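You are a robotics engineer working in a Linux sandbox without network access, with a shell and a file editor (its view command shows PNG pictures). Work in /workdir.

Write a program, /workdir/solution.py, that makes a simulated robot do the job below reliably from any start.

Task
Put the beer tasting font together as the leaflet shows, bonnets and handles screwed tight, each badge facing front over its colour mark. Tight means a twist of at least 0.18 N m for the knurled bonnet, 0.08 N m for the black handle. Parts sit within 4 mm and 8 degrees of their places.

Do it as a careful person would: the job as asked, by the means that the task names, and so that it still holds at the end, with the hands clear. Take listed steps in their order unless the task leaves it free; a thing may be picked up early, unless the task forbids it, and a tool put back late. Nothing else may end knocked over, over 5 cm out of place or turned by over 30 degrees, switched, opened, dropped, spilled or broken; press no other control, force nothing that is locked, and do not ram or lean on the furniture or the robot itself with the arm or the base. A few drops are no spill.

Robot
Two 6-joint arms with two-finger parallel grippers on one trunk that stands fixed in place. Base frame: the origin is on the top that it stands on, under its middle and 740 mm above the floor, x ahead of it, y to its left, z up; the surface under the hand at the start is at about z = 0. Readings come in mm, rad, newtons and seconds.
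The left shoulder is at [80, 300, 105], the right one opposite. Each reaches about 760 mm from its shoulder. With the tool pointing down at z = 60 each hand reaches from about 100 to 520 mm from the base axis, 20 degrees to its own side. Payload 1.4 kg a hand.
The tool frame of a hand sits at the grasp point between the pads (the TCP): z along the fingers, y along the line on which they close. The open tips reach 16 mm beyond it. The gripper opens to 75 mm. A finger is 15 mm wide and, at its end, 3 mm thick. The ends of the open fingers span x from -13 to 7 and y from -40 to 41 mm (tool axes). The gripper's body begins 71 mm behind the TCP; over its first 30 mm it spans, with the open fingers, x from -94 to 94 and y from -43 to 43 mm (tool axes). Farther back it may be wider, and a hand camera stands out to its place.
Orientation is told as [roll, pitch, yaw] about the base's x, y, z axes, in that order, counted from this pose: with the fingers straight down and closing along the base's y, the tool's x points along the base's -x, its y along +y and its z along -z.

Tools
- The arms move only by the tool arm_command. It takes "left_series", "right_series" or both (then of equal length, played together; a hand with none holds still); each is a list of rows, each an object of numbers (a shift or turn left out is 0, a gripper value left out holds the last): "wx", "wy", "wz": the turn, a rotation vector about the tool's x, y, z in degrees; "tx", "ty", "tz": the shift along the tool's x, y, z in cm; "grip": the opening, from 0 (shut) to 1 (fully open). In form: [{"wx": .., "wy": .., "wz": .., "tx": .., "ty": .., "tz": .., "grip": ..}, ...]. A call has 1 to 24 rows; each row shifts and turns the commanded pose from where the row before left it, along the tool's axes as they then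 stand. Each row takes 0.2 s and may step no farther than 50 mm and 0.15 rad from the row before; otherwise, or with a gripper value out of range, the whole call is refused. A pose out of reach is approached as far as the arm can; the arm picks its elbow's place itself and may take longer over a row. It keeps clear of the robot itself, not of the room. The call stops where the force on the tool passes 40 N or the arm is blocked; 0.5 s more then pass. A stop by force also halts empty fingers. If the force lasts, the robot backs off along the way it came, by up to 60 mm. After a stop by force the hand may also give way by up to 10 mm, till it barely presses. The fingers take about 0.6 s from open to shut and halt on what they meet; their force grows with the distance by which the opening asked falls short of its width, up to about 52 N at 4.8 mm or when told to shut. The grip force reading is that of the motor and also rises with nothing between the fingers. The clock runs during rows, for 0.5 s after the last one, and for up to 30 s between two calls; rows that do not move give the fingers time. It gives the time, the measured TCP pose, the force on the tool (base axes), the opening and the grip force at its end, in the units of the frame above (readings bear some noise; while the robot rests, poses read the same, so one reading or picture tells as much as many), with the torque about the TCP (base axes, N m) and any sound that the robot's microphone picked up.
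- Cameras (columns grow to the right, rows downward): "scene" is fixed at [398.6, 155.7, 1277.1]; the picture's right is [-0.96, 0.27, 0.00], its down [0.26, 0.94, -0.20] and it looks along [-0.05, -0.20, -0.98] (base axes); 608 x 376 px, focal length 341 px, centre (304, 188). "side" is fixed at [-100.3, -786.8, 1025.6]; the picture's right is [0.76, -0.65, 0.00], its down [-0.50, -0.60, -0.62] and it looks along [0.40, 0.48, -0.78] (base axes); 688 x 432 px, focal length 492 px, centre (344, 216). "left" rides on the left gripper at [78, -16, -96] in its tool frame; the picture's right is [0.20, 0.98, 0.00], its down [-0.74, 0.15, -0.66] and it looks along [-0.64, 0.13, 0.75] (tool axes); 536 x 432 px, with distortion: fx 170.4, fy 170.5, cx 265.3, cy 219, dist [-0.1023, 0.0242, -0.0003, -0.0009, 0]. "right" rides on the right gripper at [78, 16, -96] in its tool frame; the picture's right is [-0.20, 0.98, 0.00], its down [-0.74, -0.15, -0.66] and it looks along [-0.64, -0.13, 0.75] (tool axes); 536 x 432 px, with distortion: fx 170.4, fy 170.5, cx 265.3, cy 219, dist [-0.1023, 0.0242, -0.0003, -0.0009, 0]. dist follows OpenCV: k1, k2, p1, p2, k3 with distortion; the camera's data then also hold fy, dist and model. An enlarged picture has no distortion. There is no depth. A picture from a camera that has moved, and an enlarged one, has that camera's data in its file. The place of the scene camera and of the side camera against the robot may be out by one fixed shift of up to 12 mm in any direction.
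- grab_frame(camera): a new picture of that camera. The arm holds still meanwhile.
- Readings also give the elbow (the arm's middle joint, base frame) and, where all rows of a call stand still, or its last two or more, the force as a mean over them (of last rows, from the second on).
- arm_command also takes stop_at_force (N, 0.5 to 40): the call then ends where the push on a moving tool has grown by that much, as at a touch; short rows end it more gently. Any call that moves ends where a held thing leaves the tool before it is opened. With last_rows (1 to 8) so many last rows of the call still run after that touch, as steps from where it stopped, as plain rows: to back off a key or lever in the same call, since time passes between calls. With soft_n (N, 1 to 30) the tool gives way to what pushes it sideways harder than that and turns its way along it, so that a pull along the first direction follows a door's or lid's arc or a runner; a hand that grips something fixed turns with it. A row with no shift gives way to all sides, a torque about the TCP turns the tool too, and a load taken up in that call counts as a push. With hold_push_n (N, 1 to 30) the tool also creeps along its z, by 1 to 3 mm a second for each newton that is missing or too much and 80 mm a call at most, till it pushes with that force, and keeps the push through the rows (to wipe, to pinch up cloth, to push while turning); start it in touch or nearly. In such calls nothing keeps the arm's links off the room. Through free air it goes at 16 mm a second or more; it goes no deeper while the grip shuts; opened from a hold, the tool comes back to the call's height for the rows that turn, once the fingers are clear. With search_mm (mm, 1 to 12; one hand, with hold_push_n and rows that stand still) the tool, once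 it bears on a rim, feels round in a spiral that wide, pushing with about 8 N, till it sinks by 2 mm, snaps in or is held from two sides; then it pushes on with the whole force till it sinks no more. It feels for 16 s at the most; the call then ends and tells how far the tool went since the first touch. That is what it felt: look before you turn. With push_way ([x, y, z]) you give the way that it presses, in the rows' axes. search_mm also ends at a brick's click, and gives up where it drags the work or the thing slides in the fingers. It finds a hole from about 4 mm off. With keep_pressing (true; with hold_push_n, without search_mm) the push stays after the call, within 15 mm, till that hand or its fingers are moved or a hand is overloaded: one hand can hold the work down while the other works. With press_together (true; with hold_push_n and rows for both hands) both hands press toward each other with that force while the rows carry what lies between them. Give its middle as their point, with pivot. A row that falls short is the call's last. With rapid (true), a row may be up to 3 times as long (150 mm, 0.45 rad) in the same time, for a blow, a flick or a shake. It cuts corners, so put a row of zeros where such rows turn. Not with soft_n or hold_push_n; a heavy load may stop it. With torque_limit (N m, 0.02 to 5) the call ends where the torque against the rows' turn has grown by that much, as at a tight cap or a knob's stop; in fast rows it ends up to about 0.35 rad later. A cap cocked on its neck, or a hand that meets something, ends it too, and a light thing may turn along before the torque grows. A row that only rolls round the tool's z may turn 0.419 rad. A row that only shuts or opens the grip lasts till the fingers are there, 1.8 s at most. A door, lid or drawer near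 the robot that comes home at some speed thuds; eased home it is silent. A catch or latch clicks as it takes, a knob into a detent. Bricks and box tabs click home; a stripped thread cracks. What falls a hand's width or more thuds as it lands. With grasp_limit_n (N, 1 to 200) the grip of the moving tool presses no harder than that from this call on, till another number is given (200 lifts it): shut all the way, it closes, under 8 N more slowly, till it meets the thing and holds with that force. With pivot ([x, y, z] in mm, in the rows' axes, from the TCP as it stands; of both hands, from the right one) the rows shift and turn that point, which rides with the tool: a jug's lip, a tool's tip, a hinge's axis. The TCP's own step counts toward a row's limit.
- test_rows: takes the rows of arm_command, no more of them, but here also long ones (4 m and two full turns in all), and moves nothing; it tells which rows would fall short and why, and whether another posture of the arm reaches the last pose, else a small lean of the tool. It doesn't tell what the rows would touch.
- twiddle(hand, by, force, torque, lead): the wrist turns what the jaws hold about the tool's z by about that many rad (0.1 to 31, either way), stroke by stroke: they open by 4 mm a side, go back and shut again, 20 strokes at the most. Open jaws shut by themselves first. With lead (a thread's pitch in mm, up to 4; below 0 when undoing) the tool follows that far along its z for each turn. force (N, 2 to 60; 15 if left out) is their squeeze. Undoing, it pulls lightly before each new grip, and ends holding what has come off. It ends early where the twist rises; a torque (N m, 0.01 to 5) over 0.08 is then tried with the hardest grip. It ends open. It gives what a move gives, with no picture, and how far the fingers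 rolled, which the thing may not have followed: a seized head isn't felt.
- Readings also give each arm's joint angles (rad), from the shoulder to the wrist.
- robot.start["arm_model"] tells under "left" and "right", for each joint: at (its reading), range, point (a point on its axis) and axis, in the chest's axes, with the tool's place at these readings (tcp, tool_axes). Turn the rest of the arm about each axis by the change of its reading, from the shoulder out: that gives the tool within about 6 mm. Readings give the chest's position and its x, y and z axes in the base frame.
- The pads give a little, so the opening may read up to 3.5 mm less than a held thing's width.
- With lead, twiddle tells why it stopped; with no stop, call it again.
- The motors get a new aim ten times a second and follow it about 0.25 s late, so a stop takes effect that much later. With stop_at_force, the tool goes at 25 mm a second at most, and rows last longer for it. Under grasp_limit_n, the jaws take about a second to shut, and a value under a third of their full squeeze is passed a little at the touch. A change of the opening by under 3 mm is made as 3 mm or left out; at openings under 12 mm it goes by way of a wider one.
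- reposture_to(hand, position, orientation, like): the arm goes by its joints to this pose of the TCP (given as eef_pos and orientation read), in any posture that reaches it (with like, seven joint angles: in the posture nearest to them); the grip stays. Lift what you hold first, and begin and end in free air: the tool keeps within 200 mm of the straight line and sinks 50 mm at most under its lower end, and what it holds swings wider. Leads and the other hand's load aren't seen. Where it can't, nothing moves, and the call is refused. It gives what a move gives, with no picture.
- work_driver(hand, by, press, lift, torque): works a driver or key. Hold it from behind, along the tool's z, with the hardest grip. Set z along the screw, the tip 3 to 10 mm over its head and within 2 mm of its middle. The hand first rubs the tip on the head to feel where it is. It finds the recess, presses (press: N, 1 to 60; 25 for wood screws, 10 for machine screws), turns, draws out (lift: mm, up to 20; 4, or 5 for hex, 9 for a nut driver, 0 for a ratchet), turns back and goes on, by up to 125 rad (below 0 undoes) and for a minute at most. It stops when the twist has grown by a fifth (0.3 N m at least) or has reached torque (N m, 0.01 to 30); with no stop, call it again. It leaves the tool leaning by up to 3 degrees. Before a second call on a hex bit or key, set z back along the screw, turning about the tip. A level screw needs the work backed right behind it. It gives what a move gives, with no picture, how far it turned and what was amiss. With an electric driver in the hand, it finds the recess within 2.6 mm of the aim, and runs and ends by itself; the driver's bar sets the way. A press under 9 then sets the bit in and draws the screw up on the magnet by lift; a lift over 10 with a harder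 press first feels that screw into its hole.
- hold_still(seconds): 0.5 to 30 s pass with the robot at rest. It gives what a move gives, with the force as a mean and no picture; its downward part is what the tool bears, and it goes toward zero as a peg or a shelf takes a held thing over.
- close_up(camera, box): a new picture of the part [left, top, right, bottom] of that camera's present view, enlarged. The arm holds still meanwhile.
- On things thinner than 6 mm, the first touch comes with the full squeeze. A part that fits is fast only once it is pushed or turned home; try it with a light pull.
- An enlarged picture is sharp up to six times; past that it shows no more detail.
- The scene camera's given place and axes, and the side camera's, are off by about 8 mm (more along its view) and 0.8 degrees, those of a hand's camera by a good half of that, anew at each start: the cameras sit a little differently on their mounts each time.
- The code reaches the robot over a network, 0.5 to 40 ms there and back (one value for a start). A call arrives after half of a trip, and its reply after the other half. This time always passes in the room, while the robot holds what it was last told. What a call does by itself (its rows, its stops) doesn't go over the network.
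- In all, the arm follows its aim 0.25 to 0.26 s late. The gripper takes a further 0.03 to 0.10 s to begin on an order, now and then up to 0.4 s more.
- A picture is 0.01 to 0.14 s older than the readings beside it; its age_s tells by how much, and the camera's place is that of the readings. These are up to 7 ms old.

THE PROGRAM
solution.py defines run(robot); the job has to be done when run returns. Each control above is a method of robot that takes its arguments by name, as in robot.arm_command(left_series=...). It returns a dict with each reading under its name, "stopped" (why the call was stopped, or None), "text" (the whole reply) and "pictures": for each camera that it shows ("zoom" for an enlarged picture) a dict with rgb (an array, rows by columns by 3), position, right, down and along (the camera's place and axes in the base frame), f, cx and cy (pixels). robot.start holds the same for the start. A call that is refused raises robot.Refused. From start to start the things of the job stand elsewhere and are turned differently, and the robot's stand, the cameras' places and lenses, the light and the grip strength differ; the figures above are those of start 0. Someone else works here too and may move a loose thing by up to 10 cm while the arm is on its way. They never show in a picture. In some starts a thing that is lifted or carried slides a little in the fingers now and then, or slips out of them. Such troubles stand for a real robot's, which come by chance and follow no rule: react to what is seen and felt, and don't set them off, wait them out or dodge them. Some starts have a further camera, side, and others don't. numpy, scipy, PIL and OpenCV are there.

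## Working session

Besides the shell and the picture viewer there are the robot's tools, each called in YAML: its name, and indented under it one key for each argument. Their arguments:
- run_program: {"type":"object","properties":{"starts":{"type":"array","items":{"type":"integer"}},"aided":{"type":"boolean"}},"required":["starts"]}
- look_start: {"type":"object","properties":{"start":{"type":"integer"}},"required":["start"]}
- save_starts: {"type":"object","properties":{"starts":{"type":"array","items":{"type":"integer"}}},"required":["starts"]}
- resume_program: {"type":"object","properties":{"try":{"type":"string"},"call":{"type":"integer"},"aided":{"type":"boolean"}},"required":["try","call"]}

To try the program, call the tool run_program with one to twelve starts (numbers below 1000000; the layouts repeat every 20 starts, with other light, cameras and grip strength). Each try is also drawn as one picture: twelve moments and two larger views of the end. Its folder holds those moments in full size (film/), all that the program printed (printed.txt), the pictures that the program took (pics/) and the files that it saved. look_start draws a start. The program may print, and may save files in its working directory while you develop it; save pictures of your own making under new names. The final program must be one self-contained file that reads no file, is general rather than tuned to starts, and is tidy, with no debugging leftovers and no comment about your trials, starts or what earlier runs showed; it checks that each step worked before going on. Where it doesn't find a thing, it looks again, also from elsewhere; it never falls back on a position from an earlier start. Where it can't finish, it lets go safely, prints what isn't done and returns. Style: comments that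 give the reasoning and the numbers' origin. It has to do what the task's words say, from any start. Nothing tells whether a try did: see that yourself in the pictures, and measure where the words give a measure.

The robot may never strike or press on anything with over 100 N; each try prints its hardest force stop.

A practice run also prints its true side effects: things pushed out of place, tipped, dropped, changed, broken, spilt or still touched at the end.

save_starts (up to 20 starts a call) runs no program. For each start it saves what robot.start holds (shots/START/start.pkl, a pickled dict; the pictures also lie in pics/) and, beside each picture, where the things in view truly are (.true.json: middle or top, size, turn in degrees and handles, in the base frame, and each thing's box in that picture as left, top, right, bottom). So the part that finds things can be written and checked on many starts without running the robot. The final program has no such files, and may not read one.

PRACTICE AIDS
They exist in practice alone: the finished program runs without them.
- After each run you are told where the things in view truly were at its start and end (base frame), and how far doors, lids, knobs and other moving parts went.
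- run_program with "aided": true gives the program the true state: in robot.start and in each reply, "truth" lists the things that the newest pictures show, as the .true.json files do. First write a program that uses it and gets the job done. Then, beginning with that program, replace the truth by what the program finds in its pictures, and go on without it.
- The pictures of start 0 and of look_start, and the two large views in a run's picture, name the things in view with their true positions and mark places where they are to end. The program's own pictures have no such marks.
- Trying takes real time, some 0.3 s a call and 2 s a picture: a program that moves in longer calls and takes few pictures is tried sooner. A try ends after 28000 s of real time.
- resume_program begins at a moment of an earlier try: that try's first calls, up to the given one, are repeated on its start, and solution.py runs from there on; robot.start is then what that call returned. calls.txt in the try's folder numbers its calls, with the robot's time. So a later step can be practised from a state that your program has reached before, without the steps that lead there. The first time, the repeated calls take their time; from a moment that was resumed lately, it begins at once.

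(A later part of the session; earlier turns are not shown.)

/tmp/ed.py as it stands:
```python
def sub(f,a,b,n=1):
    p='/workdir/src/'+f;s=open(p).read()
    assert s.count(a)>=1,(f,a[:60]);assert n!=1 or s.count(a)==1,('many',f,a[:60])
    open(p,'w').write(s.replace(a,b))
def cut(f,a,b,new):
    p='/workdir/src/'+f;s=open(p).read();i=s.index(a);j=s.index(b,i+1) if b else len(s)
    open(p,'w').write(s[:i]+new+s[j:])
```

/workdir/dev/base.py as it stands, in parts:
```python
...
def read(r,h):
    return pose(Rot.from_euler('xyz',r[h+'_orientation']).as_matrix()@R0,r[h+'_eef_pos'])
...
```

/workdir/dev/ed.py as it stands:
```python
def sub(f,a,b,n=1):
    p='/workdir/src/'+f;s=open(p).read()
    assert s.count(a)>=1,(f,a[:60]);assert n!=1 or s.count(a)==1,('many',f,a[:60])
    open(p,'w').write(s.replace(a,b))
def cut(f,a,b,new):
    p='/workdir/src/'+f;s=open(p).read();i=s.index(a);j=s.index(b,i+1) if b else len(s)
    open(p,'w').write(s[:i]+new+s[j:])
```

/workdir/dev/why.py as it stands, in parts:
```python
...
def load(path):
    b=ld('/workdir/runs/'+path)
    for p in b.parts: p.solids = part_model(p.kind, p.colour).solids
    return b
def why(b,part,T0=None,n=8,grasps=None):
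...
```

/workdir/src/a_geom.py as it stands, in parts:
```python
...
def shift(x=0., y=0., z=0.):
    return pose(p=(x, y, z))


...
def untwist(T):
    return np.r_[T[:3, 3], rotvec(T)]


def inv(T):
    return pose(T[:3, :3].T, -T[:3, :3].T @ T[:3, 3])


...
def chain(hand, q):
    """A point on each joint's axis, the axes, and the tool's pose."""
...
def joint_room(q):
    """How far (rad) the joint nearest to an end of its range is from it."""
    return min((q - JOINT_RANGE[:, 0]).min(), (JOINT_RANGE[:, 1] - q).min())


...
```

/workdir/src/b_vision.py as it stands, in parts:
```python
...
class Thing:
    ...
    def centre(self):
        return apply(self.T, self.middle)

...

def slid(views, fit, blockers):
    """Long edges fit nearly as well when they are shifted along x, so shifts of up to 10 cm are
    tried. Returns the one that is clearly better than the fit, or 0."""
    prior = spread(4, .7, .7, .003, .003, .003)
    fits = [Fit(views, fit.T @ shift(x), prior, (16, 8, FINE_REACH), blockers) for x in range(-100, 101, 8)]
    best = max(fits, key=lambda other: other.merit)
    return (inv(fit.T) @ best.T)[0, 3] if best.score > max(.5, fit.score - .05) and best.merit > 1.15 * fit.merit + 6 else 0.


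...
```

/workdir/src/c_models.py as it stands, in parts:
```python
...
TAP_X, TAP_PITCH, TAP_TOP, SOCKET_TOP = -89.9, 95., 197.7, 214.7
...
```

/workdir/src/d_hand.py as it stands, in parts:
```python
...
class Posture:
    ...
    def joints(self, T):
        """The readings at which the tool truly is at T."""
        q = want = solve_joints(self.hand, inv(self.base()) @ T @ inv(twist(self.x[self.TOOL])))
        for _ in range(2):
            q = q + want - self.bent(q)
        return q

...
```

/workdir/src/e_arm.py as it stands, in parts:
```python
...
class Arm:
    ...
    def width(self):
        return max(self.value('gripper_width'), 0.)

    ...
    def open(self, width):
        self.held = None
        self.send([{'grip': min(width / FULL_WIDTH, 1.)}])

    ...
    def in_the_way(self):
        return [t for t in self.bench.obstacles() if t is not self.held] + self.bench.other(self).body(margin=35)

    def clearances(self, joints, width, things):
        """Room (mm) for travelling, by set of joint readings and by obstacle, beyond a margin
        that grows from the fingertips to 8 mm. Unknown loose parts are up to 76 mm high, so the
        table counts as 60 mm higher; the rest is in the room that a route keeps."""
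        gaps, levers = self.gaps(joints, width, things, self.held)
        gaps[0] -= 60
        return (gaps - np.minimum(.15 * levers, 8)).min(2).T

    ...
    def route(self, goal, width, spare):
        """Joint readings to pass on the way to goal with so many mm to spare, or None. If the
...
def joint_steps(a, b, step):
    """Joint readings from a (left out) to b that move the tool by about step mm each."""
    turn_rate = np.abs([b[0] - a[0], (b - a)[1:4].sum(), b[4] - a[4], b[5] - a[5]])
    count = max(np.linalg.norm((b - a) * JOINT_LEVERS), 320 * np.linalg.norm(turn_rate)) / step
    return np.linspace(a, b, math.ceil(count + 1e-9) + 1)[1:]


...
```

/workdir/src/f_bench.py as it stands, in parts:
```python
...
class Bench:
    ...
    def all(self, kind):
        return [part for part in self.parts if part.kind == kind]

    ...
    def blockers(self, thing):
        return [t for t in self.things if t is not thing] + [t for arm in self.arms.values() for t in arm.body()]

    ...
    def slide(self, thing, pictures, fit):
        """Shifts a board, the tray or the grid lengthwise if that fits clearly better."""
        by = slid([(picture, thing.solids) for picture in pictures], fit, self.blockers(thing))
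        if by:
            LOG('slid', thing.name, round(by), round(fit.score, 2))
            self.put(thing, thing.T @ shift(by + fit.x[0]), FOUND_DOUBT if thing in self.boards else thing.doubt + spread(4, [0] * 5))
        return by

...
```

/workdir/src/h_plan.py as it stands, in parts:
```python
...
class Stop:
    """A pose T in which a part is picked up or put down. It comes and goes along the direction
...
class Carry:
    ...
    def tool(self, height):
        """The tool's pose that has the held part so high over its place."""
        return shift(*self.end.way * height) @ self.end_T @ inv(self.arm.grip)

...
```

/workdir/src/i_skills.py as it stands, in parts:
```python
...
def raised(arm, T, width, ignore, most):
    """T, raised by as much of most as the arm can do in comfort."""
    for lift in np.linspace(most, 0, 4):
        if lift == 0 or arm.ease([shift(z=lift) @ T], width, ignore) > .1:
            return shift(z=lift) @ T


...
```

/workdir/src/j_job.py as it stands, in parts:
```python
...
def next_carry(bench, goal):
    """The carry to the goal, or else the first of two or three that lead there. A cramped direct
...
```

```bash
cd /workdir; cat src/g_hunt.py
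```

```text
# ======================================================================== looking for lost parts

# Length and width of the patch that a small part makes from above.
PATCHES = {'pin': (55, 10), 'washer': (19, 19), 'bonnet': (28, 26), 'handle': (60, 24), 'badge': (52, 50)}
# What a part rests on when it has fallen over: rings, by their heights along it and their radii.
RINGS = {'pin': ((0, 3), (10, 3), (20, 7), (30, 3.9), (40, 3.9), (52, 3.9), (64.5, 3.9)), 'bonnet': ((0, 15.6), (16, 15.6)),
         'handle': ((0, 9.2), (15.7, 9.2), (25, 10), (35, 10.8), (45, 11.6), (55, 12.5), (64.5, 13.25)),
         'badge': [(z, 3.5) for z in range(0, 71, 14)]}


def ground(bench, point):
    """The height of what a part would lie on there: table, board, plate, tray or grid."""
    heights = np.arange(44.5, 0, -1)
    line = np.column_stack([np.tile(point[:2], (len(heights), 1)), heights])
    inside = np.any([thing.distance(line) < 0 for thing in bench.things if thing.radius > 100], 0)
    return heights[inside.argmax()] + .5 if inside.any() else 0.


def lying(bench, part, point, yaw):
    """The pose of a part that lies with its middle over the point, as low as it can, and with
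    its top toward yaw."""
    way, rises = np.array([math.cos(yaw), math.sin(yaw), 0]), np.arange(-.5, .51, .01)
    along = np.array(RINGS[part.kind])[:, 0] - part.height / 2
    heights = [ground(bench, point + s * way) + r for s, (_, r) in zip(along, RINGS[part.kind])]
    middles = (heights - np.outer(rises, along)).max(1) + .1 * np.abs(rises)
    slope = math.asin(rises[middles.argmin()])
    return flat(*point[:2], yaw, middles.min()) @ turn(Y, math.pi / 2 - slope) @ shift(z=-part.height / 2)


def above_ground(bench, part):
    """A part's pose, raised if it lies on its side and is believed to be a little too deep."""
    rings = [(apply(part.T, (0, 0, z)), r) for z, r in RINGS.get(part.kind, ()) if abs(part.T[2, 2]) < .8]
    depths = [ground(bench, point) + r - point[2] for point, r in rings]
    return shift(z=max([0] + [depth for depth in depths if depth < 4])) @ part.T


def resting_poses(bench, part, point, count):
    """The ways in which a part can rest at a point, with count directions where that matters."""
    yaws, standing = np.linspace(0, 2 * math.pi, count, endpoint=False), flat(*point[:2], 0, ground(bench, point))
    if part.kind in ('tray', 'grid'):
        return [standing @ turn(Z, yaw / 2) for yaw in yaws]
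    poses = [lying(bench, part, point, yaw) for yaw in yaws if part.kind in RINGS]
    if part.kind == 'badge':
        return poses + [T @ turn(Z, math.pi) for T in poses]
    return [standing] + poses


def stored_places(bench, kind):
    """The empty places for such a part on its board."""
    places = [board.T @ shift(x, y, z) for board in bench.boards
              for stored, y, z in STORED[board.name] if stored == kind for x in (-75, 0, 75)]
    return [T for T in places if all(math.dist(t.T[:3, 3], T[:3, 3]) > 15 for t in bench.things if t.kind)]


def resting_doubt(part, T, slide, askew=1.):
    """Doubt about a pose that rests on something, tipping and turning about the part's middle."""
    upright_and_round = abs(T[2, 2]) > .9 and part.kind != 'badge'
    carried = adjoint(inv(T) @ shift(*apply(T, part.middle)))
    tip, spin = (.03, .001) if upright_and_round else (.05, .14)
    return carried @ spread(slide, slide, 1.3 * askew, tip * askew, tip * askew, spin) @ carried.T


def known(bench, part, T):
    """Whether a part at T would be where another one is known to be."""
    return any(other.distance(apply(T, [part.middle]))[0] < 3 for other in bench.things
               if other.kind in PATCHES and other is not part)


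def sight_marks(arm, point, pictures):
    """Sights the board or font that is nearest to the point, which sets the arm right there."""
    marks = [t for t in arm.bench.things if t is arm.bench.font or t in arm.bench.boards]
    mark = min(marks, key=lambda t: t.distance(point[None])[0])
    return mark.distance(point[None])[0] > 130 or arm.sight(mark, pictures)


def go_and_see(bench, point, distance, tilt, turned_by=0., rather=None):
    """Brings a hand's camera to a view of the point. Returns the arm, or None if neither can."""
    for arm in sorted(bench.arms.values(), key=lambda a: math.dist(point, arm_base(a.hand)) - 150 * (a is rather)):
        bench.clear_for(arm)
        T = viewpoint(arm, point, distance, tilt, turned_by)
        if T is not None:
            arm.travel(T, FULL_WIDTH)
            return arm
    return None


def try_poses(arm, part, poses, slide, pictures):
    """The poses to which a part's fits lead from these poses, the best first."""
    trials = []
    for part.T in poses:
        part.doubt = resting_doubt(part, part.T, slide)
        fit = arm.match(part, pictures, budget=1000, keep=2)
        trials.append((fit.all_round * math.sqrt(fit.hits), part.T @ twist(fit.x)))
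    return [T for _, T in sorted(trials, key=lambda trial: -trial[0]) if not known(arm.bench, part, T)]


def identify(arm, part, point):
    """Tries all the ways in which the part could rest on the sight line through the point."""
    bench = arm.bench
    pictures = arm.pictures((point, part.radius + 35), wide=False)
    eye, poses = pictures[0].C[:3, 3], resting_poses(bench, part, point, 16)
    if part.kind == 'bonnet':
        poses.append(poses[0] @ shift(z=part.height) @ turn(X, math.pi))
    poses = [shift(*(eye - point)[:2] * (apply(T, part.middle)[2] - point[2]) / (eye - point)[2]) @ T for T in poses]
    poses += [T for T in stored_places(bench, part.kind) if math.dist(T[:2, 3], point[:2]) < 50]
    found = try_poses(arm, part, poses, 6, pictures)
    if found and abs(found[0][2, 2]) < .8:
        # It may lie askew, across an edge or on a peg.
        T, middle = found[0], shift(*apply(found[0], part.middle))
        across_it = unit(np.cross(T[:3, 2], Z))
        found = try_poses(arm, part, [shift(z=z) @ middle @ turn(across_it, slope) @ inv(middle) @ T
                                      for slope in np.linspace(-.4, .4, 5) for z in (-3, 0, 3)], 4, pictures)
    for T in found[:1]:
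        if part.kind != 'badge' and abs(T[2, 2]) < .8:
            T = shift(*T[:3, 3]) @ turn(Z, math.atan2(T[1, 2], T[0, 2])) @ turn(Y, lean_of(T))
        part.T, part.doubt = T, resting_doubt(part, T, 3, askew=2.)
        return arm.sight(part, pictures, .45, keep=5)
    return False


def scan(bench, part, point, reach, tilt=10 * DEG):
    """Looks for a small part within reach of the point, with a hand's camera."""
    arm = go_and_see(bench, point, 200, tilt)
    if arm is None:
        return False
    pictures, level = arm.pictures((point, reach + 40)), max(ground(bench, point), BOARD_TOP) + 2
    sight_marks(arm, point, pictures)
    view = TopView(pictures, level, bench.blockers(part))
    feature = view.oddness(PATCHES[part.kind][1] + 25)
    view.only_near(point, reach + 50)
    spots = [np.r_[T[:2, 3], level] for T in view.patches(feature, *PATCHES[part.kind], 4)]
    if part.kind in ('washer', 'bonnet'):
        # These may be of the table's colour, but their outline is the same however they stand.
        poses = [resting_poses(bench, part, point + (*step, 0), 0)[0] for step in lattice((reach, 40), (reach, 40))]
        spots[:0] = [apply(T, part.middle) for T in try_poses(arm, part, poses, 10, pictures[1:])[:1]]
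    return any(identify(arm, part, spot) for spot in spots)


def seek(bench, thing):
    """Finds a board, the tray or the grid: from the fixed cameras, or else from the hands."""
    if find(bench, thing, bench.overview()):
        return
    for y in (400, -450, 0):
        arm = go_and_see(bench, np.array([340., bench.font.T[1, 3] + y, 0.]), 380, 10 * DEG)
        if arm and find(bench, thing, {arm.hand: arm.pictures()}):
            return
    raise Stuck(f'the {thing.name} is nowhere to be seen')


def find_on_font(bench, part, T):
    """Looks whether a small part that was lost over its place T has got there, or sticks there
    askew. One view cannot tell a lean from a shift, so two are fitted together."""
    if part.kind not in PATCHES or part.T[2, 3] < 150 or math.dist(part.T[:2, 3], T[:2, 3]) > 25:
        return False
    centre, views = apply(T, part.middle), []
    for turned_by in (-.7, .7):
        arm = go_and_see(bench, centre, 150, 55 * DEG, turned_by)
        pictures = arm and arm.pictures((centre, part.radius + 35))
        if arm and arm.sight(bench.font, pictures):
            views.append((pictures[1], part.solids))
    fit = search(views, T, spread(2, 2, 6, .1, .1, .05), bench.blockers(part), budget=15000, keep=8)
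    bench.note('left', part, [p for p, _ in views], fit)
    if min(fit.score, fit.all_round) > .42:
        bench.put(part, fit.T, spread(1, 1, 1, .03, .03, .03))
    return part in bench.things


def hunt(bench, part):
    """Finds a lost part: round where it was, where the fixed cameras see something odd that
    has changed, and at last by sweeping the table and the corners under the font."""
    if part.board:
        visit(bench, part.board)
    last, part.board = part.centre() * [1, 1, 0] + BOARD_TOP * Z, None
    if ground(bench, last) + part.height > part.centre()[2]:
        part.doubt = resting_doubt(part, part.T, 3)
        arm = go_and_see(bench, part.centre(), 120 + part.radius, 35 * DEG)
        if arm and look_at_part(arm, part, .5, wary=True):
            return
    if part.kind not in PATCHES:
        return seek(bench, part)
    if scan(bench, part, last, 100):
        return
    for name, pictures in bench.overview().items():
        view = TopView(pictures, BOARD_TOP + 2, bench.blockers(part))
        feature = view.oddness(PATCHES[part.kind][1] + 25)
        view.only_table(bench.font)
        if name in bench.earlier:
            feature = np.minimum(feature, view.change(TopView(bench.earlier[name], BOARD_TOP + 2, [bench.pole])))
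        for T in view.patches(feature, *PATCHES[part.kind], 3):
            if scan(bench, part, T[:3, 3] + BOARD_TOP * Z, 30):
                return
    spots = [np.array([x, y, BOARD_TOP]) for x in (200, 370, 540) for y in range(-680, 681, 170)]
    for spot in sorted(spots, key=lambda spot: math.dist(spot, last))[:12]:
        if scan(bench, part, spot, 110, 30 * DEG):
            return
    raise Stuck(f'the {part.name} is nowhere to be seen')


def visit(bench, board):
    """Looks at a board from near, and returns the arm that did. If someone has moved the board,
    it is sought anew, and its parts go along."""
    for tilt in (15 * DEG, 25 * DEG, 5 * DEG):
        arm = go_and_see(bench, board.centre() - 25 * X, 250, tilt)
        if arm and arm.sight(board, arm.pictures((board.centre(), 140)), .55, wary=True):
            return arm
        seek(bench, board)
    raise Failed(f'the {board.name} is not to be seen from near')


def colours_at(pictures, points):
    """Which of the three colours is at which of three points."""
    chromas = []
    for picture, point in zip(pictures, points):
        pixels = picture.pixels(apply(inv(picture.C), point)).round().astype(int).clip(0, picture.size - 1)
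        rgb = np.median(picture.rgb[pixels[:, 1], pixels[:, 0]], axis=0)
        chromas.append(rgb / (rgb.sum() + 20))
    return max(itertools.permutations(COLOURS), key=lambda names: sum(c @ COLOURS[n] for c, n in zip(chromas, names)))


def read_marks(bench):
    """Each hand looks at the font from two sides, to learn its arm's errors. Returns the
    colours of the marks, from the left."""
    font, colours = bench.font, None
    for arm in bench.arms.values():
        bench.clear_for(arm)
        calibrate(arm)
        sightings = 0
        for tilt, turned_by in ((55, 0.), (40, .6), (30, 0.), (60, .4)):
            T = viewpoint(arm, apply(font.T, (-70, 0, 150)), 260, tilt * DEG, turned_by * SIDE[arm.hand])
            if T is not None and sightings < 2:
                arm.travel(T, FULL_WIDTH)
                pictures = arm.pictures((font.centre() + 40 * Z, 180))
                sightings += arm.sight(font, pictures, .55, wary=True)
                if sightings and not colours:
                    patch = np.c_[np.zeros(15), lattice((6, 3), (2, 2))]
                    marks = [apply(font.T, patch + (-7.75, y, 206.3)) for y in (TAP_PITCH, 0, -TAP_PITCH)]
                    colours = colours_at(pictures[1:] * 3, marks)
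        if not sightings:
            raise Failed(f'the {arm.hand} hand does not see the font')
    return colours


def check_boards(bench):
    """Looks at the parts on each board, reads the badges' colours, and finds what has strayed."""
    missing = []
    for board in bench.boards:
        arm = visit(bench, board)
        for kind, y, z in STORED[board.name]:
            row = [part for part in bench.things if part.board is board and part.kind == kind]
            pictures = [arm.pictures((part.centre(), part.radius + 25), wide=False)[0] for part in row]
            if kind == 'badge':
                # The top of the face, which the badge in front does not hide.
                patch = np.c_[np.full(15, -3.4), lattice((8, 4), (2, 2)) + (0, 65)]
                for part, colour in zip(row, colours_at(pictures, [apply(part.T, patch) for part in row])):
                    part.solids, part.colour, part.name = part_model(kind, colour).solids, colour, f'{colour} badge'
            missing += [part for part, picture in zip(row, pictures) if not arm.sight(part, [picture], .45)]
    LOG('missing', [p.name for p in missing])
    for part in missing:
        bench.forget(part)
    # These were gone before the first pictures, so a change since then does not point to them.
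    earlier, bench.earlier = bench.earlier, {}
    for part in missing:
        part.board = None
        hunt(bench, part)
        LOG('found', part.name, part.centre(), part.T[:3, 2])
    bench.earlier = earlier
```

```bash
cd /workdir; for r in runs/04[0-5]* runs/03*; do [ -f $r/log.txt ] && grep -A1 -E "slid " $r/log.txt | grep -v "^--" | paste - - | awk -v r=${r#runs/} '{s=$0; n=split($0,a," "); for(i=1;i<=n;i++) if(a[i] ~ /^-?[0-9]+$/){v=a[i];break}; if (v>9||v<-9) print r, substr(s,1,150)}'; done; sed -n '/^class Fit/,/^def search/p' src/b_vision.py
```

```text
041_start63 [462] slid tray 35 0.51	[462] fit 91 right tray 0.60 138 x [-0.03  1.8  -0.38] [ 0.14 -0.01  0.06] sd [0.58 1.47 0.83]
041_start71 [194] slid grid 60 0.66	[194] fit 55 right grid 0.83 307 x [ 0.05 -0.13  0.04] [ 0.15 -0.12 -0.06] sd [0.89 0.32 0.68]
041_start76 [514] slid parts board -76 0.51	[514] fit 146 left parts board 0.72 169 x [ 1.19 -0.72 -0.32] [ 0.01 -0.01 -0.2 ] sd [0.5  0.1  0.25]
041_start76 [623] slid parts board 76 0.36	[623] fit 161 right parts board 0.70 137 x [0.04 0.73 1.04] [ 0.15 -0.    0.11] sd [0.32 0.31 0.59]
045_start80 [634] slid parts board -76 0.35	[634] fit 177 right parts board 0.35 75 x [ 0.1  -0.62 -0.2 ] [0.01 0.03 0.21] sd [4.9  0.23 0.42]
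045_start80 [729] slid parts board 76 0.56	[729] fit 192 right parts board 0.88 205 x [-0.28 -0.85  0.05] [-0.06 -0.02 -0.39] sd [0.92 0.15 0.43]
045_start81 [1117] slid handle board -75 0.43	[1117] fit 259 right handle board 0.69 144 x [ 0.18 -0.41  0.13] [-0.03 -0.01 -0.57] sd [0.27 0.33 0.34]
045_start81 [1137] slid handle board 75 0.47	[1137] fit 263 right handle board 0.81 202 x [ 0.04  0.1  -0.1 ] [-0.    0.07  0.1 ] sd [0.21 0.14 0.25]
045_start86 [409] slid parts board -28 0.51	[409] fit 120 left parts board 0.53 212 x [ 0.21  1.43 -0.3 ] [0.02 0.   0.24] sd [1.67 0.24 0.2 ]
045_start86 [417] slid parts board 27 0.58	[417] fit 122 left parts board 0.89 353 x [ 0.03 -0.37  2.28] [-0.02 -0.14 -0.01] sd [0.14 0.16 0.41]
045_start86 [437] slid parts board -36 0.57	[437] fit 129 right parts board 0.57 247 x [-0.47 -0.76 -0.01] [ 0.05  0.01 -0.15] sd [1.29 0.15 0.17]
045_start86 [477] slid parts board 36 0.57	[477] fit 140 left parts board 0.83 333 x [ 0.01 -0.28  0.27] [-0.04  0.04  0.01] sd [0.15 0.16 0.43]
045_start94 [682] slid parts board -37 0.41	[682] fit 179 right parts board 0.61 131 x [-0.44 -0.83  0.17] [ 0.03  0.01 -0.18] sd [2.15 0.08 0.17]
045_start94 [698] slid parts board 36 0.56	[698] fit 181 left parts board 0.77 310 x [ 0.   -0.72  0.53] [-0.05  0.    0.17] sd [0.17 0.16 0.48]
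045_start99 [1737] slid handle board -74 0.45	[1737] fit 341 right handle board 0.73 161 x [ 0.11 -1.03 -1.21] [ 0.14  0.03 -0.16] sd [0.38 0.18 0.35]
037_start13 [245] slid grid -100 0.76	[245] fit 86 side grid 0.67 185 x [ 0.   -0.27  0.07] [0.03 0.   0.  ] sd [4.3  0.43 0.81]
037_start13 [287] slid grid 92 0.56	[287] fit 100 scene grid 0.88 121 x [ 2.85 -0.23 -0.43] [-0.02 -0.24  0.06] sd [1.28 0.62 0.98]
037_start14 [249] slid tray -45 0.62	[249] fit 67 left tray 0.66 121 x [-0.79 -3.71 -0.82] [-0.01  0.63 -0.11] sd [2.69 0.55 1.14]
037_start14 [252] slid tray -76 0.63	[252] fit 68 left tray 0.61 162 x [ 0.69 -3.15  0.83] [0.29 0.26 0.31] sd [3.74 0.45 0.61]
037_start14 [255] slid tray 75 0.18	[255] fit 69 left tray 0.76 96 x [ 0.69 -0.97  1.16] [ 0.31 -0.45 -0.08] sd [1.46 0.73 1.16]
037_start14 [352] slid grid -100 0.66	[352] fit 111 side grid 0.60 135 x [ 0.   -0.18  0.04] [ 0.01  0.   -0.  ] sd [4.3  0.46 0.76]
037_start14 [356] slid grid 100 0.43	[356] fit 113 left grid 0.48 166 x [ 0.94 -0.21 -0.02] [ 0.02 -0.02  0.02] sd [0.92 0.22 0.44]
037_start14 [366] slid grid -100 0.76	[366] fit 119 side grid 0.61 131 x [-12.11   0.11  -0.24] [-0.03 -0.04 -0.01] sd [1.54 0.44 0.77]
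037_start14 [388] slid grid 76 0.57	[388] fit 125 scene grid 0.58 118 x [ 0.   -0.06 -0.02] [-0.01 -0.02  0.03] sd [6.52 0.76 1.63]
037_start15 [320] slid tray -44 0.52	[320] fit 132 side tray 0.53 72 x [-0.15  0.04  0.2 ] [-0.01 -0.02  0.01] sd [3.33 0.75 1.01]
037_start15 [338] slid tray 42 0.39	[338] fit 138 scene tray 0.89 33 x [-0.38  0.03 -0.01] [0.   0.   0.01] sd [1.62 0.68 0.86]
037_start15 [375] slid tray -10 0.79	[375] fit 154 scene tray 0.90 80 x [ 0.34 -0.79 -0.08] [ 0.   -0.04  0.09] sd [1.47 0.93 1.59]
037_start15 [466] slid grid 92 0.79	[466] fit 190 side grid 0.72 121 x [ 0.    0.06 -0.17] [0.08 0.02 0.  ] sd [4.19 1.33 1.21]
037_start17 [155] slid tray -36 0.59	[155] fit 66 left tray 0.68 127 x [ 1.64 -0.43 -0.09] [-0.04 -0.65  0.11] sd [2.43 0.41 0.89]
037_start17 [183] slid tray 38 0.4	[183] fit 76 side tray 0.93 52 x [ 0.69 -0.01 -0.01] [-0.02 -0.01  0.  ] sd [2.13 0.73 0.8 ]
037_start17 [217] slid tray -35 0.52	[217] fit 91 left tray 0.58 112 x [0.11 1.7  0.08] [-0.54 -0.3   0.1 ] sd [3.38 0.33 1.53]
037_start17 [279] slid tray 11 0.77	[279] fit 113 side tray 0.84 157 x [-1.33 -0.16 -0.07] [ 0.05 -0.09 -0.02] sd [2.47 0.66 0.64]
037_start17 [292] slid tray -10 0.66	[292] fit 117 scene tray 0.72 87 x [0.12 0.31 0.21] [-0.04 -0.01  0.02] sd [0.97 0.57 0.73]
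037_start17 [302] slid tray 12 0.78	[302] fit 127 side tray 0.79 154 x [ 0.13 -0.19 -0.28] [0.05 0.06 0.01] sd [2.67 0.66 0.65]
037_start17 [320] slid tray -12 0.55	[320] fit 133 scene tray 0.57 69 x [0.22 0.23 0.11] [-0.01  0.01  0.02] sd [1.27 0.6  0.74]
037_start18 [117] slid tray 76 0.79	[117] fit 47 side tray 0.56 37 x [-0.08 -0.01 -0.01] [ 0. -0.  0.] sd [2.65 0.73 0.81]
037_start18 [126] slid tray -82 0.31	[126] fit 52 scene tray 0.91 47 x [ 1.12  0.02 -0.02] [0.   0.01 0.01] sd [2.01 0.73 1.39]
037_start18 [191] slid grid 68 0.0	[191] fit 78 side grid 0.60 14 x [ 0.   -0.01 -0.  ] [ 0.  0. -0.] sd [4.31 0.71 0.75]
037_start18 [195] slid grid -60 0.49	[195] fit 80 left grid 0.62 211 x [-7.74  0.39 -0.03] [-0.13 -0.02  0.02] sd [0.93 0.24 0.43]
037_start18 [207] slid grid 12 0.48	[207] fit 88 left grid 0.45 141 x [-11.42   0.36   0.11] [ 0.03 -0.01  0.  ] sd [0.91 0.22 0.44]
037_start4 [179] slid tray -92 0.57	[179] fit 75 left tray 0.57 166 x [-0.11 -0.26  0.47] [-0.06  0.04  0.05] sd [4.73 0.42 0.56]
037_start4 [221] slid tray -37 0.81	[221] fit 80 left tray 0.85 216 x [-0.27  0.55 -0.48] [-0.78  0.38  0.21] sd [2.9  0.22 0.38]
037_start4 [239] slid tray 35 0.37	[239] fit 86 scene tray 0.61 33 x [-1.48 -0.03 -0.02] [ 0.01  0.   -0.  ] sd [2.15 0.67 0.85]
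037_start4 [323] slid grid -84 0.67	[323] fit 122 side grid 0.60 110 x [-0.   -0.36  0.08] [ 0.02  0.   -0.  ] sd [4.29 0.49 0.75]
037_start4 [327] slid grid 100 0.22	[327] fit 124 left grid 0.30 109 x [-13.42  -0.06  -0.01] [-0.   -0.03  0.02] sd [0.93 0.23 0.54]
037_start4 [336] slid grid -20 0.73	[336] fit 128 scene grid 0.71 94 x [12.73  0.59  0.3 ] [-0.03  0.01  0.01] sd [1.29 0.6  0.72]
037_start4 [337] slid grid -36 0.87	[337] fit 130 side grid 0.77 94 x [-0.    0.08 -0.03] [-0.01 -0.   -0.01] sd [4.31 0.49 0.76]
037_start4 [339] slid grid 36 0.46	[339] fit 132 left grid 0.47 138 x [0.99 0.15 0.03] [-0.    0.01 -0.  ] sd [0.93 0.22 0.49]
037_start5 [108] slid tray -11 0.3	[108] fit 42 scene tray 0.58 28 x [ 0.2   0.05 -0.  ] [-0.01  0.01  0.03] sd [1.73 0.72 0.86]
037_start5 [193] slid grid -100 0.84	[193] fit 80 side grid 0.74 142 x [-0.    0.3  -0.02] [-0.01 -0.   -0.01] sd [5.85 0.43 0.76]
037_start5 [197] slid grid 100 0.1	[197] fit 82 left grid 0.38 149 x [1.97 0.89 0.18] [-0.07  0.01  0.04] sd [0.93 0.26 0.5 ]
037_start5 [207] slid grid -76 0.71	[207] fit 88 side grid 0.62 88 x [-0.02  0.35 -0.  ] [-0.01 -0.    0.01] sd [5.85 0.52 0.76]
037_start5 [231] slid grid 100 0.59	[231] fit 94 scene grid 0.71 148 x [-21.15   1.98   0.76] [ 0.3   0.04 -0.09] sd [1.28 0.78 1.74]
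037_start8 [116] slid tray 101 0.55	[116] fit 47 side tray 0.57 83 x [0.29 0.03 0.08] [-0.01 -0.03 -0.  ] sd [2.1  0.72 0.65]
037_start8 [127] slid tray -102 0.26	[127] fit 54 scene tray 0.54 71 x [-0.1   0.05  0.29] [-0.01 -0.16  0.05] sd [0.78 1.05 1.63]
037_start8 [339] slid grid -100 0.54	[339] fit 127 side grid 0.49 96 x [ 0.04  0.1  -0.05] [0.   0.02 0.02] sd [5.84 0.55 0.83]
037_start8 [353] slid grid -100 0.63	[353] fit 135 side grid 0.60 147 x [ 0.02  0.17 -0.04] [-0.    0.03  0.01] sd [5.76 0.53 1.26]
037_start8 [377] slid grid 60 0.43	[377] fit 140 scene grid 0.38 95 x [-0.77  1.13 18.62] [ 0.01  4.96 -0.34] sd [ 6.98  2.   11.47]
037_start8 [388] slid grid -84 0.53	[388] fit 149 side grid 0.52 125 x [ 0.09  0.64 -1.53] [-0.02 -1.02 -0.1 ] sd [6.96 0.71 2.11]
037_start9 [112] slid tray -12 0.37	[112] fit 43 scene tray 0.58 67 x [ 0.   -0.14  0.05] [-0.    0.01  0.01] sd [1.25 0.65 0.8 ]
class Fit:
    """Moves a model from the pose T by the twist x that lays its edges on the pictures'.

    views pairs each picture with the model's solids, and prior is the covariance of x. reaches
    are the shrinking distances (mrad of view) within which edges are sought. hits counts the
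    edge points found and score is their share. all_round is that share with all sides of the
    outline counting alike, so that two parallel lines do not pass for a pin. merit ranks fits:
    an edge point that is missing counts half as much against one as a hit counts for it."""

    def __init__(self, views, T, prior, reaches, blockers=(), start=None):
        self.x = np.zeros(6) if start is None else np.array(start, float)
        self.T, self.cov = T @ twist(self.x), prior
        stiffness = np.linalg.inv(prior)
        for k, reach in enumerate(reaches):
            if k in (0, len(reaches) // 2):
                edges = [(p, seen_edges(p, solids, self.T, blockers)) for p, solids in views]
            found = [self._search(p, e, reach) for p, e in edges if len(e) > 2]
            if not found:
                self.score = self.all_round = self.hits = self.merit = 0.
                return
            self._step(*map(np.concatenate, zip(*found)), stiffness)
            self.T = T @ twist(self.x)

    def _search(self, picture, e, reach):
        to_camera, reach = inv(picture.C) @ self.T, max(1.5, reach * picture.f / 1000)
        uv, normal, tangent = edge_pixels(picture, e, to_camera)
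        side = np.round(np.arctan2(*normal.T) * 4 / math.pi).astype(int) % 8
        return (edge_rates(picture, e, to_camera, uv, normal), e[:, WEIGHT], np.full(len(e), reach), side,
                *edge_candidates(picture, uv, normal, tangent, e[:, LOOK], reach))

    def _step(self, J, weight, reach, side, offsets, contrasts, stiffness):
        """Robust least squares, in which each point takes its likeliest candidate anew.
        A contrast of 0.008 is the cameras' grain; from 0.05 on an edge is plain."""
        d, rows = np.zeros(6), np.arange(len(J))
        for width in np.outer((.6, .6, .3, .3, .3, .3), reach):
            errors = offsets - (J @ d)[:, None]
            pick = (np.minimum(contrasts, .12) * np.exp(-.5 * (errors / width[:, None]) ** 2)).argmax(1)
            error, contrast = errors[rows, pick], contrasts[rows, pick] - .008
            w = weight * np.clip(contrast / .04, 0, 1) / (4 * width * (1 + (error / width) ** 2)) ** 2
            self.cov = np.linalg.inv(J.T @ (J * w[:, None]) + stiffness)
            d = self.cov @ (J.T @ (offsets[rows, pick] * w) - stiffness @ self.x)
        self.x = untwist(twist(self.x) @ twist(d))
        found = np.clip(contrast / .02, 0, 1) * np.exp(-.5 * (error / np.maximum(.7, reach / 3)) ** 2)
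        self.hits = weight @ found
        self.score, self.merit = self.hits / weight.sum(), self.hits - weight.sum() / 3
        evened = weight / (np.bincount(side, weight)[side] + .03 * weight.sum())
        self.all_round = evened @ found / evened.sum()

    def heed(self, measures):
        """Takes in further measures, each good to 1.3 mm."""
        d = np.zeros(6)
        for offset, rate in measures:
            gain = self.cov @ rate / (rate @ self.cov @ rate + 1.3 ** 2)
            d, self.cov = d + gain * (offset - rate @ d), self.cov - np.outer(gain, rate @ self.cov)
        self.x, self.T = untwist(twist(self.x) @ twist(d)), self.T @ twist(d)


def search(views, T, prior, blockers=(), budget=3000, keep=3):
```

```bash
cd /workdir; python - <<'E'
exec(open('/workdir/dev/ed.py').read())
sub('b_vision.py','def slid(views, fit, blockers):','def slid(views, fit, blockers, least):')
sub('b_vision.py','Returns the one that is clearly better than the fit, or 0."""','Returns the one that is clearly better than the fit and scores least, or 0."""')
sub('b_vision.py','best.score > max(.5, fit.score - .05)','best.score > max(least, fit.score - .05)')
sub('f_bench.py','''if that fits clearly better."""
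        by = slid([(picture, thing.solids) for picture in pictures], fit, self.blockers(thing))''','''if that fits clearly better. A board's
        slots repeat, so that a part of it fits by up to 0.73 where it is not."""
        by = slid([(p, thing.solids) for p in pictures], fit, self.blockers(thing), .75 if thing in self.boards else .5)''')
E
./lg 045_start81 1030 1175 | cut -c1-250; ls runs/045_start81/ck*; ./lg 045_start84 -q | grep -B2 -A3 "not where it was put" | cut -c1-300
```

```text
[1043] stopped stopped in row 4 (right hand): the torque grew by the amount asked; the commanded pose is now the measured one t25!
[1047] stopped stopped in row 2 (right hand): the torque grew by the amount asked; the commanded pose is now the measured one t2!
[1050] screwed 2 1084 ck1050
[1050] carry handle right [162.57 -170. 9.39] 0.19 [-10.4 0. 30.1 0. 1. 0. ] 0.7 #239boa.81/372 #240han.63/141^2 #241boa.82/377 #242han.65/151 #243boa.56/203 #244han.60/163
[1070] in hand [-2.37 -6.16 2.05] #245han.58/69^3
[1070] TROUBLE there is no free way for the right arm
[1070] TROUBLE there is no free way for the right arm
[1070] TROUBLE there is no free way for the right arm #246boa.13/45
[1073] in hand [15.58 8.53 -6.66] #247han.48/52 #248boa.12/41
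[1081] in hand [10.12 4.09 -9.61] #249han.42/47
[1095] TROUBLE the handle does not go in #250boa.65/155 #251han.63/111^3
[1098] found handle [416.1 -362.44 22.62] [0.36 -0.93 0.06]
[1098] carry handle right [162.57 -170. 9.39] 0.88 [-10.4 0. 62.7 0. 1.3 0. ] 1 #252boa.48/183 #253han.68/143 #254boa.56/215 #255han.72/156 #256boa.60/207 #257han.64/170
[1114] in hand [30.27 20.37 1.06] #258han.53/81
[1114] TROUBLE there is no free way for the right arm
[1114] TROUBLE there is no free way for the right arm
[1114] TROUBLE there is no free way for the right arm
[1117] slid handle board -75 0.43 #259boa.69/144
[1117] in hand [20.72 12.62 9.4 ] #260han.49/64 #261boa.61/127
[1122] in hand [21.95 13.57 7.12] #262han.50/65
[1134] TROUBLE the handle does not go in
[1137] slid handle board 75 0.47 #263boa.81/202 #264han.67/126
[1137] found handle [417.16 -363.37 21.94] [0.37 -0.93 0.07]
[1137] carry handle right [162.57 -170. 9.39] 0.86 [-16.9 0. 63.7 0. 1.3 0. ] 2 #265boa.77/262 #266han.76/136 #267boa.80/314 #268han.70/151 #269boa.87/303 #270han.65/172
[1153] in hand [36.46 26.08 4.64] #271han.57/88 #272fon.66/87^2
[1156] in hand [62.97 55.67 29.84] #273han.80/108 #274fon.70/86
[1163] in hand [57.31 50.55 27.23] #275han.78/100 #276fon.76/108 #277han.72/147^2 c2.4
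[1170] carry handle right final 0.97 [-8. 0. 63. 0. 1.6 0. ] 0.5
[1173] second look 0.58 #278fon.70/77^3 #279han.84/159
runs/045_start81/ck101.pkl
runs/045_start81/ck1050.pkl
runs/045_start81/ck1277.pkl
runs/045_start81/ck1336.pkl
runs/045_start81/ck1373.pkl
runs/045_start81/ck1408.pkl
runs/045_start81/ck1410.pkl
runs/045_start81/ck168.pkl
runs/045_start81/ck231.pkl
runs/045_start81/ck275.pkl
runs/045_start81/ck342.pkl
runs/045_start81/ck380.pkl
runs/045_start81/ck419.pkl
runs/045_start81/ck456.pkl
runs/045_start81/ck497.pkl
runs/045_start81/ck613.pkl
runs/045_start81/ck722.pkl
runs/045_start81/ck835.pkl
runs/045_start81/ck953.pkl
[1379] dab 3.3
[1383] dab 3.2 #320boa.18/58 #321han.00/0 #322boa.29/145^2 #323han.08/12 #324boa.16/30 #325han.10/17
[1399] TROUBLE the handle is not where it was put #326boa.25/116^2 #327han.12/20 #328boa.31/74
[1406] found handle [303.74 -368.12 22.2 ] [0.44 -0.9 0.06]
[1406] carry handle right final 0.94 [-10.3 0. 34.6 0. 1.3 0. ] 0.7 #330boa.37/156^3 #332boa.27/100 #334boa.21/75
[1422] in hand [-23.43 -18.65 -22.01] #336han.19/27^2
```

```bash
cd /workdir; cat dev/rep.py | head -40; ./mk; cat > dev/p25.py <<'E'
exec(open('dev/why.py').read())
b=load('045_start81/ck1050.pkl');arm=b.arms['right']
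for a in b.arms.values(): a.bumps=[]
L={n:r for n,k,kw,r in pickle.load(open('/workdir/runs/045_start81/calls.pkl','rb'))}
part=[p for p in b.all('handle') if p not in b.fitted][0]
print([(p.centre().round(),p in b.fitted) for p in b.all('handle')], b.font.T[:3,3])
taken=[y for p,y in b.fitted.items() if p.kind=='handle'];y=[y for y in (95,0,-95) if y not in taken][0]
goal=Stop(part,b.font.T@shift(TAP_X,y,227.5),10.5)
c=next_carry(b,goal);print(c.end.T[:3,3],c.ease,untwist(c.grasp.G))
b.readings=L[1070];arm.held=part;arm.grip=inv(c.grasp.G);arm.held_width=c.grasp.width;part.T=arm.tool()@arm.grip
T=raised(arm,c.tool(10),arm.held_width,part,24);g=arm.posture.joints(T);s=arm.joints()
things=arm.in_the_way();names=['table','self']+[t.name for t in things]
print(s,g,T[:3,3],T[:3,2],joint_room(g))
ends=arm.clearances([s,g],arm.width(),things)
print([(n,e.round(1)) for n,e in zip(names,ends.T) if e.min()<25])
way=joint_steps(s,g,20);cl=arm.clearances(way,arm.width(),things)
for k in range(len(way)): print(k,[(n,round(e,1)) for n,e in zip(names,cl[k]) if e<5])
import time;t=time.time();print(arm.route(g,arm.width(),4),time.time()-t)
E
python dev/p25.py
```

```text
# offline replay of a run's replies, whatever the calls ask
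exec(open('/workdir/dev/off.py').read())
import json,traceback
from PIL import Image
def pic(f):
    d=json.load(open(f[:-4]+'.json'));d['rgb']=np.array(Image.open(f).convert('RGB'));return d
class End(BaseException): pass
class Replay:
    class Refused(Exception): pass
    def __init__(s,run):
        s.d=glob.glob(f'/workdir/runs/{run}*')[0];k=int(s.d.split('start')[-1]);s.n=0
        s.start=dict(pickle.load(open(f'/workdir/shots/{k if os.path.exists(f"/workdir/shots/{k}") else k%20}/start.pkl','rb')))
        s.start['pictures']={f.split('_')[-1][:-4]:pic(f) for f in sorted(glob.glob(s.d+'/pics/000_*.png'),key=lambda f:'side' in f)}
        s.calls=pickle.load(open(s.d+'/calls.pkl','rb')) if os.path.exists(s.d+'/calls.pkl') else None
        s.pics=sorted([f for f in glob.glob(s.d+'/pics/*.png') if '/000_' not in f],key=lambda f:int(f.split('/')[-1].split('_')[0]))
    def __getattr__(s,k):
        def call(**kw):
            if s.calls is None:
                if k=='arm_command':
                    r=dict(s.b.readings);s.b.readings=r
                    for h in SIDE: setp(s.b,h,s.b.arms[h].command)
                    r['stopped']=None;return r
                r={}
            else:
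                if s.n>=len(s.calls): raise End
                _,kk,_,r=s.calls[s.n];s.n+=1
                if kk!=k: raise End(f'call {s.n}: {k} asked, {kk} recorded')
            if k in('grab_frame','close_up'):
                if not s.pics: raise End
                r=dict(r,pictures={'zoom' if k=='close_up' else kw['camera']:pic(s.pics.pop(0))})
            return r
        return call
src=open('/workdir/dev/harness.py').read()
exec(src[src.index('def draw'):src.index('NOTES')])
def LOG(*a): print(*a,flush=True)
def truth(*a): pass
def checkpoint(b): pass
SHOW=[];NN=[0]
def note(self,camera,thing,pictures,fit):
    NN[0]+=1;print(f' #{NN[0]}{thing.name[:3]}{min(fit.score,fit.all_round):.2f}/{fit.hits:.0f}^{np.abs(fit.x[:3]).max():.0f}'.replace('0.','.',1),end='',flush=True)
[(array([376., -50., 262.]), True), (array([ 375., -145.,  262.]), True), (array([ 417., -363.,   22.]), False)] [ 464.56 -145.9     0.  ]
[ 162.57 -170.      9.39] 0.19295072554584963 [-10.36   0.    30.06   0.     1.05   0.  ]Traceback (most recent call last):
  File "/workdir/dev/p25.py", line 10, in <module>
    b.readings=L[1070];arm.held=part;arm.grip=inv(c.grasp.G);arm.held_width=c.grasp.width;part.T=arm.tool()@arm.grip
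                                                                                                 ~~~~~~~~^^
  File "<string>", line 899, in tool
  File "<string>", line 896, in joints
  File "<string>", line 892, in reading
  File "<string>", line 889, in value
KeyError: 'right_orientation'
```

```bash
cd /workdir; sed -i 's/L\[1070\]/L[1069]/' dev/p25.py; python dev/p25.py
```

```text
[(array([376., -50., 262.]), True), (array([ 375., -145.,  262.]), True), (array([ 417., -363.,   22.]), False)] [ 464.56 -145.9     0.  ]
[ 162.57 -170.      9.39] 0.19295072554584963 [-10.36   0.    30.06   0.     1.05   0.  ]
[0.01 0.14 2.   0.79 0.59 1.12] [ 1.23 -0.62  2.53  0.94  0.57  1.09] [ 191.95 -170.     55.53] [ 0.55  0.   -0.83] 0.5227862963662222
[('table', array([-37.5, -29.6])), ('self', array([148.3,   5.7])), ('font', array([ 3.8, 41.4])), ('pin', array([10.2, 91. ])), ('washer', array([ 5., 91.])), ('bonnet', array([-0.6, 91. ])), ('handle board', array([13.1, 91. ])), ('blue badge', array([ 6.9, 91. ])), ('grid', array([22.4, 90. ]))]
0 [('table', np.float64(-35.3)), ('font', np.float64(-5.0)), ('pin', np.float64(-0.4)), ('washer', np.float64(-5.9)), ('bonnet', np.float64(-11.6))]
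1 [('table', np.float64(-33.2)), ('font', np.float64(-14.3)), ('pin', np.float64(-11.5)), ('washer', np.float64(-16.0)), ('bonnet', np.float64(-22.1))]
2 [('table', np.float64(-31.2)), ('font', np.float64(-21.9)), ('pin', np.float64(-22.3)), ('washer', np.float64(-24.7)), ('bonnet', np.float64(-31.2))]
3 [('table', np.float64(-29.3)), ('font', np.float64(-26.5)), ('pin', np.float64(-32.2)), ('washer', np.float64(-30.8)), ('bonnet', np.float64(-36.8)), ('grid', np.float64(4.0))]
4 [('table', np.float64(-27.6)), ('font', np.float64(-29.5)), ('pin', np.float64(-40.0)), ('washer', np.float64(-32.3)), ('bonnet', np.float64(-36.5)), ('tray', np.float64(2.7)), ('grid', np.float64(-2.2))]
5 [('table', np.float64(-26.0)), ('font', np.float64(-36.9)), ('pin', np.float64(-41.2)), ('washer', np.float64(-36.8)), ('bonnet', np.float64(-41.9)), ('tray', np.float64(4.3)), ('grid', np.float64(-3.6))]
6 [('table', np.float64(-24.5)), ('font', np.float64(-38.7)), ('pin', np.float64(-34.7)), ('washer', np.float64(-39.9)), ('bonnet', np.float64(-45.0)), ('grid', np.float64(-2.5))]
7 [('table', np.float64(-23.1)), ('font', np.float64(-38.4)), ('pin', np.float64(-29.4)), ('washer', np.float64(-36.0)), ('bonnet', np.float64(-41.1)), ('grid', np.float64(-1.2))]
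8 [('table', np.float64(-21.8)), ('font', np.float64(-37.7)), ('pin', np.float64(-28.0)), ('washer', np.float64(-28.1)), ('bonnet', np.float64(-33.3)), ('grid', np.float64(0.1))]
9 [('table', np.float64(-20.7)), ('font', np.float64(-32.0)), ('pin', np.float64(-23.4)), ('washer', np.float64(-21.4)), ('bonnet', np.float64(-30.1)), ('grid', np.float64(1.2))]
10 [('table', np.float64(-19.6)), ('font', np.float64(-25.3)), ('pin', np.float64(-16.2)), ('washer', np.float64(-16.2)), ('bonnet', np.float64(-24.3)), ('grid', np.float64(2.3))]
11 [('table', np.float64(-18.7)), ('font', np.float64(-26.1)), ('pin', np.float64(-15.5)), ('washer', np.float64(-9.1)), ('bonnet', np.float64(-16.4)), ('grid', np.float64(3.2))]
12 [('table', np.float64(-17.9)), ('font', np.float64(-24.3)), ('pin', np.float64(-17.9)), ('washer', np.float64(-3.7)), ('bonnet', np.float64(-10.7)), ('grid', np.float64(4.6))]
13 [('table', np.float64(-17.2)), ('font', np.float64(-23.6)), ('pin', np.float64(-13.1)), ('washer', np.float64(-4.3)), ('bonnet', np.float64(-11.4))]
14 [('table', np.float64(-16.6)), ('font', np.float64(-24.4)), ('pin', np.float64(-13.9)), ('washer', np.float64(-1.8)), ('bonnet', np.float64(-10.5))]
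15 [('table', np.float64(-16.2)), ('font', np.float64(-15.3)), ('pin', np.float64(-4.8)), ('washer', np.float64(4.1)), ('bonnet', np.float64(-4.1))]
16 [('table', np.float64(-15.8)), ('font', np.float64(-6.1)), ('pin', np.float64(4.4)), ('bonnet', np.float64(3.6))]
17 [('table', np.float64(-15.6)), ('font', np.float64(3.1))]
18 [('table', np.float64(-15.5))]
19 [('table', np.float64(-15.4))]
20 [('table', np.float64(-15.5))]
21 [('table', np.float64(-15.7))]
22 [('table', np.float64(-16.1))]
23 [('table', np.float64(-16.5))]
24 [('table', np.float64(-17.0))]
25 [('table', np.float64(-17.7))]
26 [('table', np.float64(-18.4))]
27 [('table', np.float64(-19.2))]
28 [('table', np.float64(-20.2))]
29 [('table', np.float64(-21.2))]
30 [('table', np.float64(-22.4))]
31 [('table', np.float64(-23.6))]
32 [('table', np.float64(-25.0))]
33 [('table', np.float64(-26.4))]
34 [('table', np.float64(-28.0))]
35 [('table', np.float64(-29.6))]
None 11.781336069107056
```

```bash
cd /workdir; python - <<'E'
s=open('dev/p25.py').read()
s=s[:s.index('way=joint_steps')]+'''
import inspect,textwrap
code=open('src/e_arm.py').read();i=code.index('    def route');j=code.index('    def travel')
code=textwrap.dedent(code[i:j]).replace("    if not way:\\n        return None","    global TR;TR=trees;print(attempt,len(trees[0]),len(trees[1]))\\n    if not way:\\n        return None")
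exec(code)
for sp in (20,4):
    route(arm,g,arm.width(),sp)
for t in TR:
    Q=np.array([br[-1] for br in t]);print(Q.min(0),Q.max(0))
    P=np.array([chain('right',q)[2][:3,3] for q in Q]);print(P.min(0),P.max(0))
'''
open('dev/p26.py','w').write(s)
E
python dev/p26.py
```

```text
[(array([376., -50., 262.]), True), (array([ 375., -145.,  262.]), True), (array([ 417., -363.,   22.]), False)] [ 464.56 -145.9     0.  ]
[ 162.57 -170.      9.39] 0.19295072554584963 [-10.36   0.    30.06   0.     1.05   0.  ]
[0.01 0.14 2.   0.79 0.59 1.12] [ 1.23 -0.62  2.53  0.94  0.57  1.09] [ 191.95 -170.     55.53] [ 0.55  0.   -0.83] 0.5227862963662222
[('table', array([-37.5, -29.6])), ('self', array([148.3,   5.7])), ('font', array([ 3.8, 41.4])), ('pin', array([10.2, 91. ])), ('washer', array([ 5., 91.])), ('bonnet', array([-0.6, 91. ])), ('handle board', array([13.1, 91. ])), ('blue badge', array([ 6.9, 91. ])), ('grid', array([22.4, 90. ]))]
999 1 359
999 2 397
[0.01 0.14 1.95 0.77 0.59 1.08] [0.02 0.14 2.   0.79 0.59 1.12]
[ 389.  -355.1   52.6] [ 407.97 -352.24   66.84]
[-0.8  -0.95  0.57  0.63 -0.47  0.36] [2.16 0.54 2.53 1.46 1.38 1.98]
[  17.62 -611.51   63.76] [481.29 127.85 476.58]
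```

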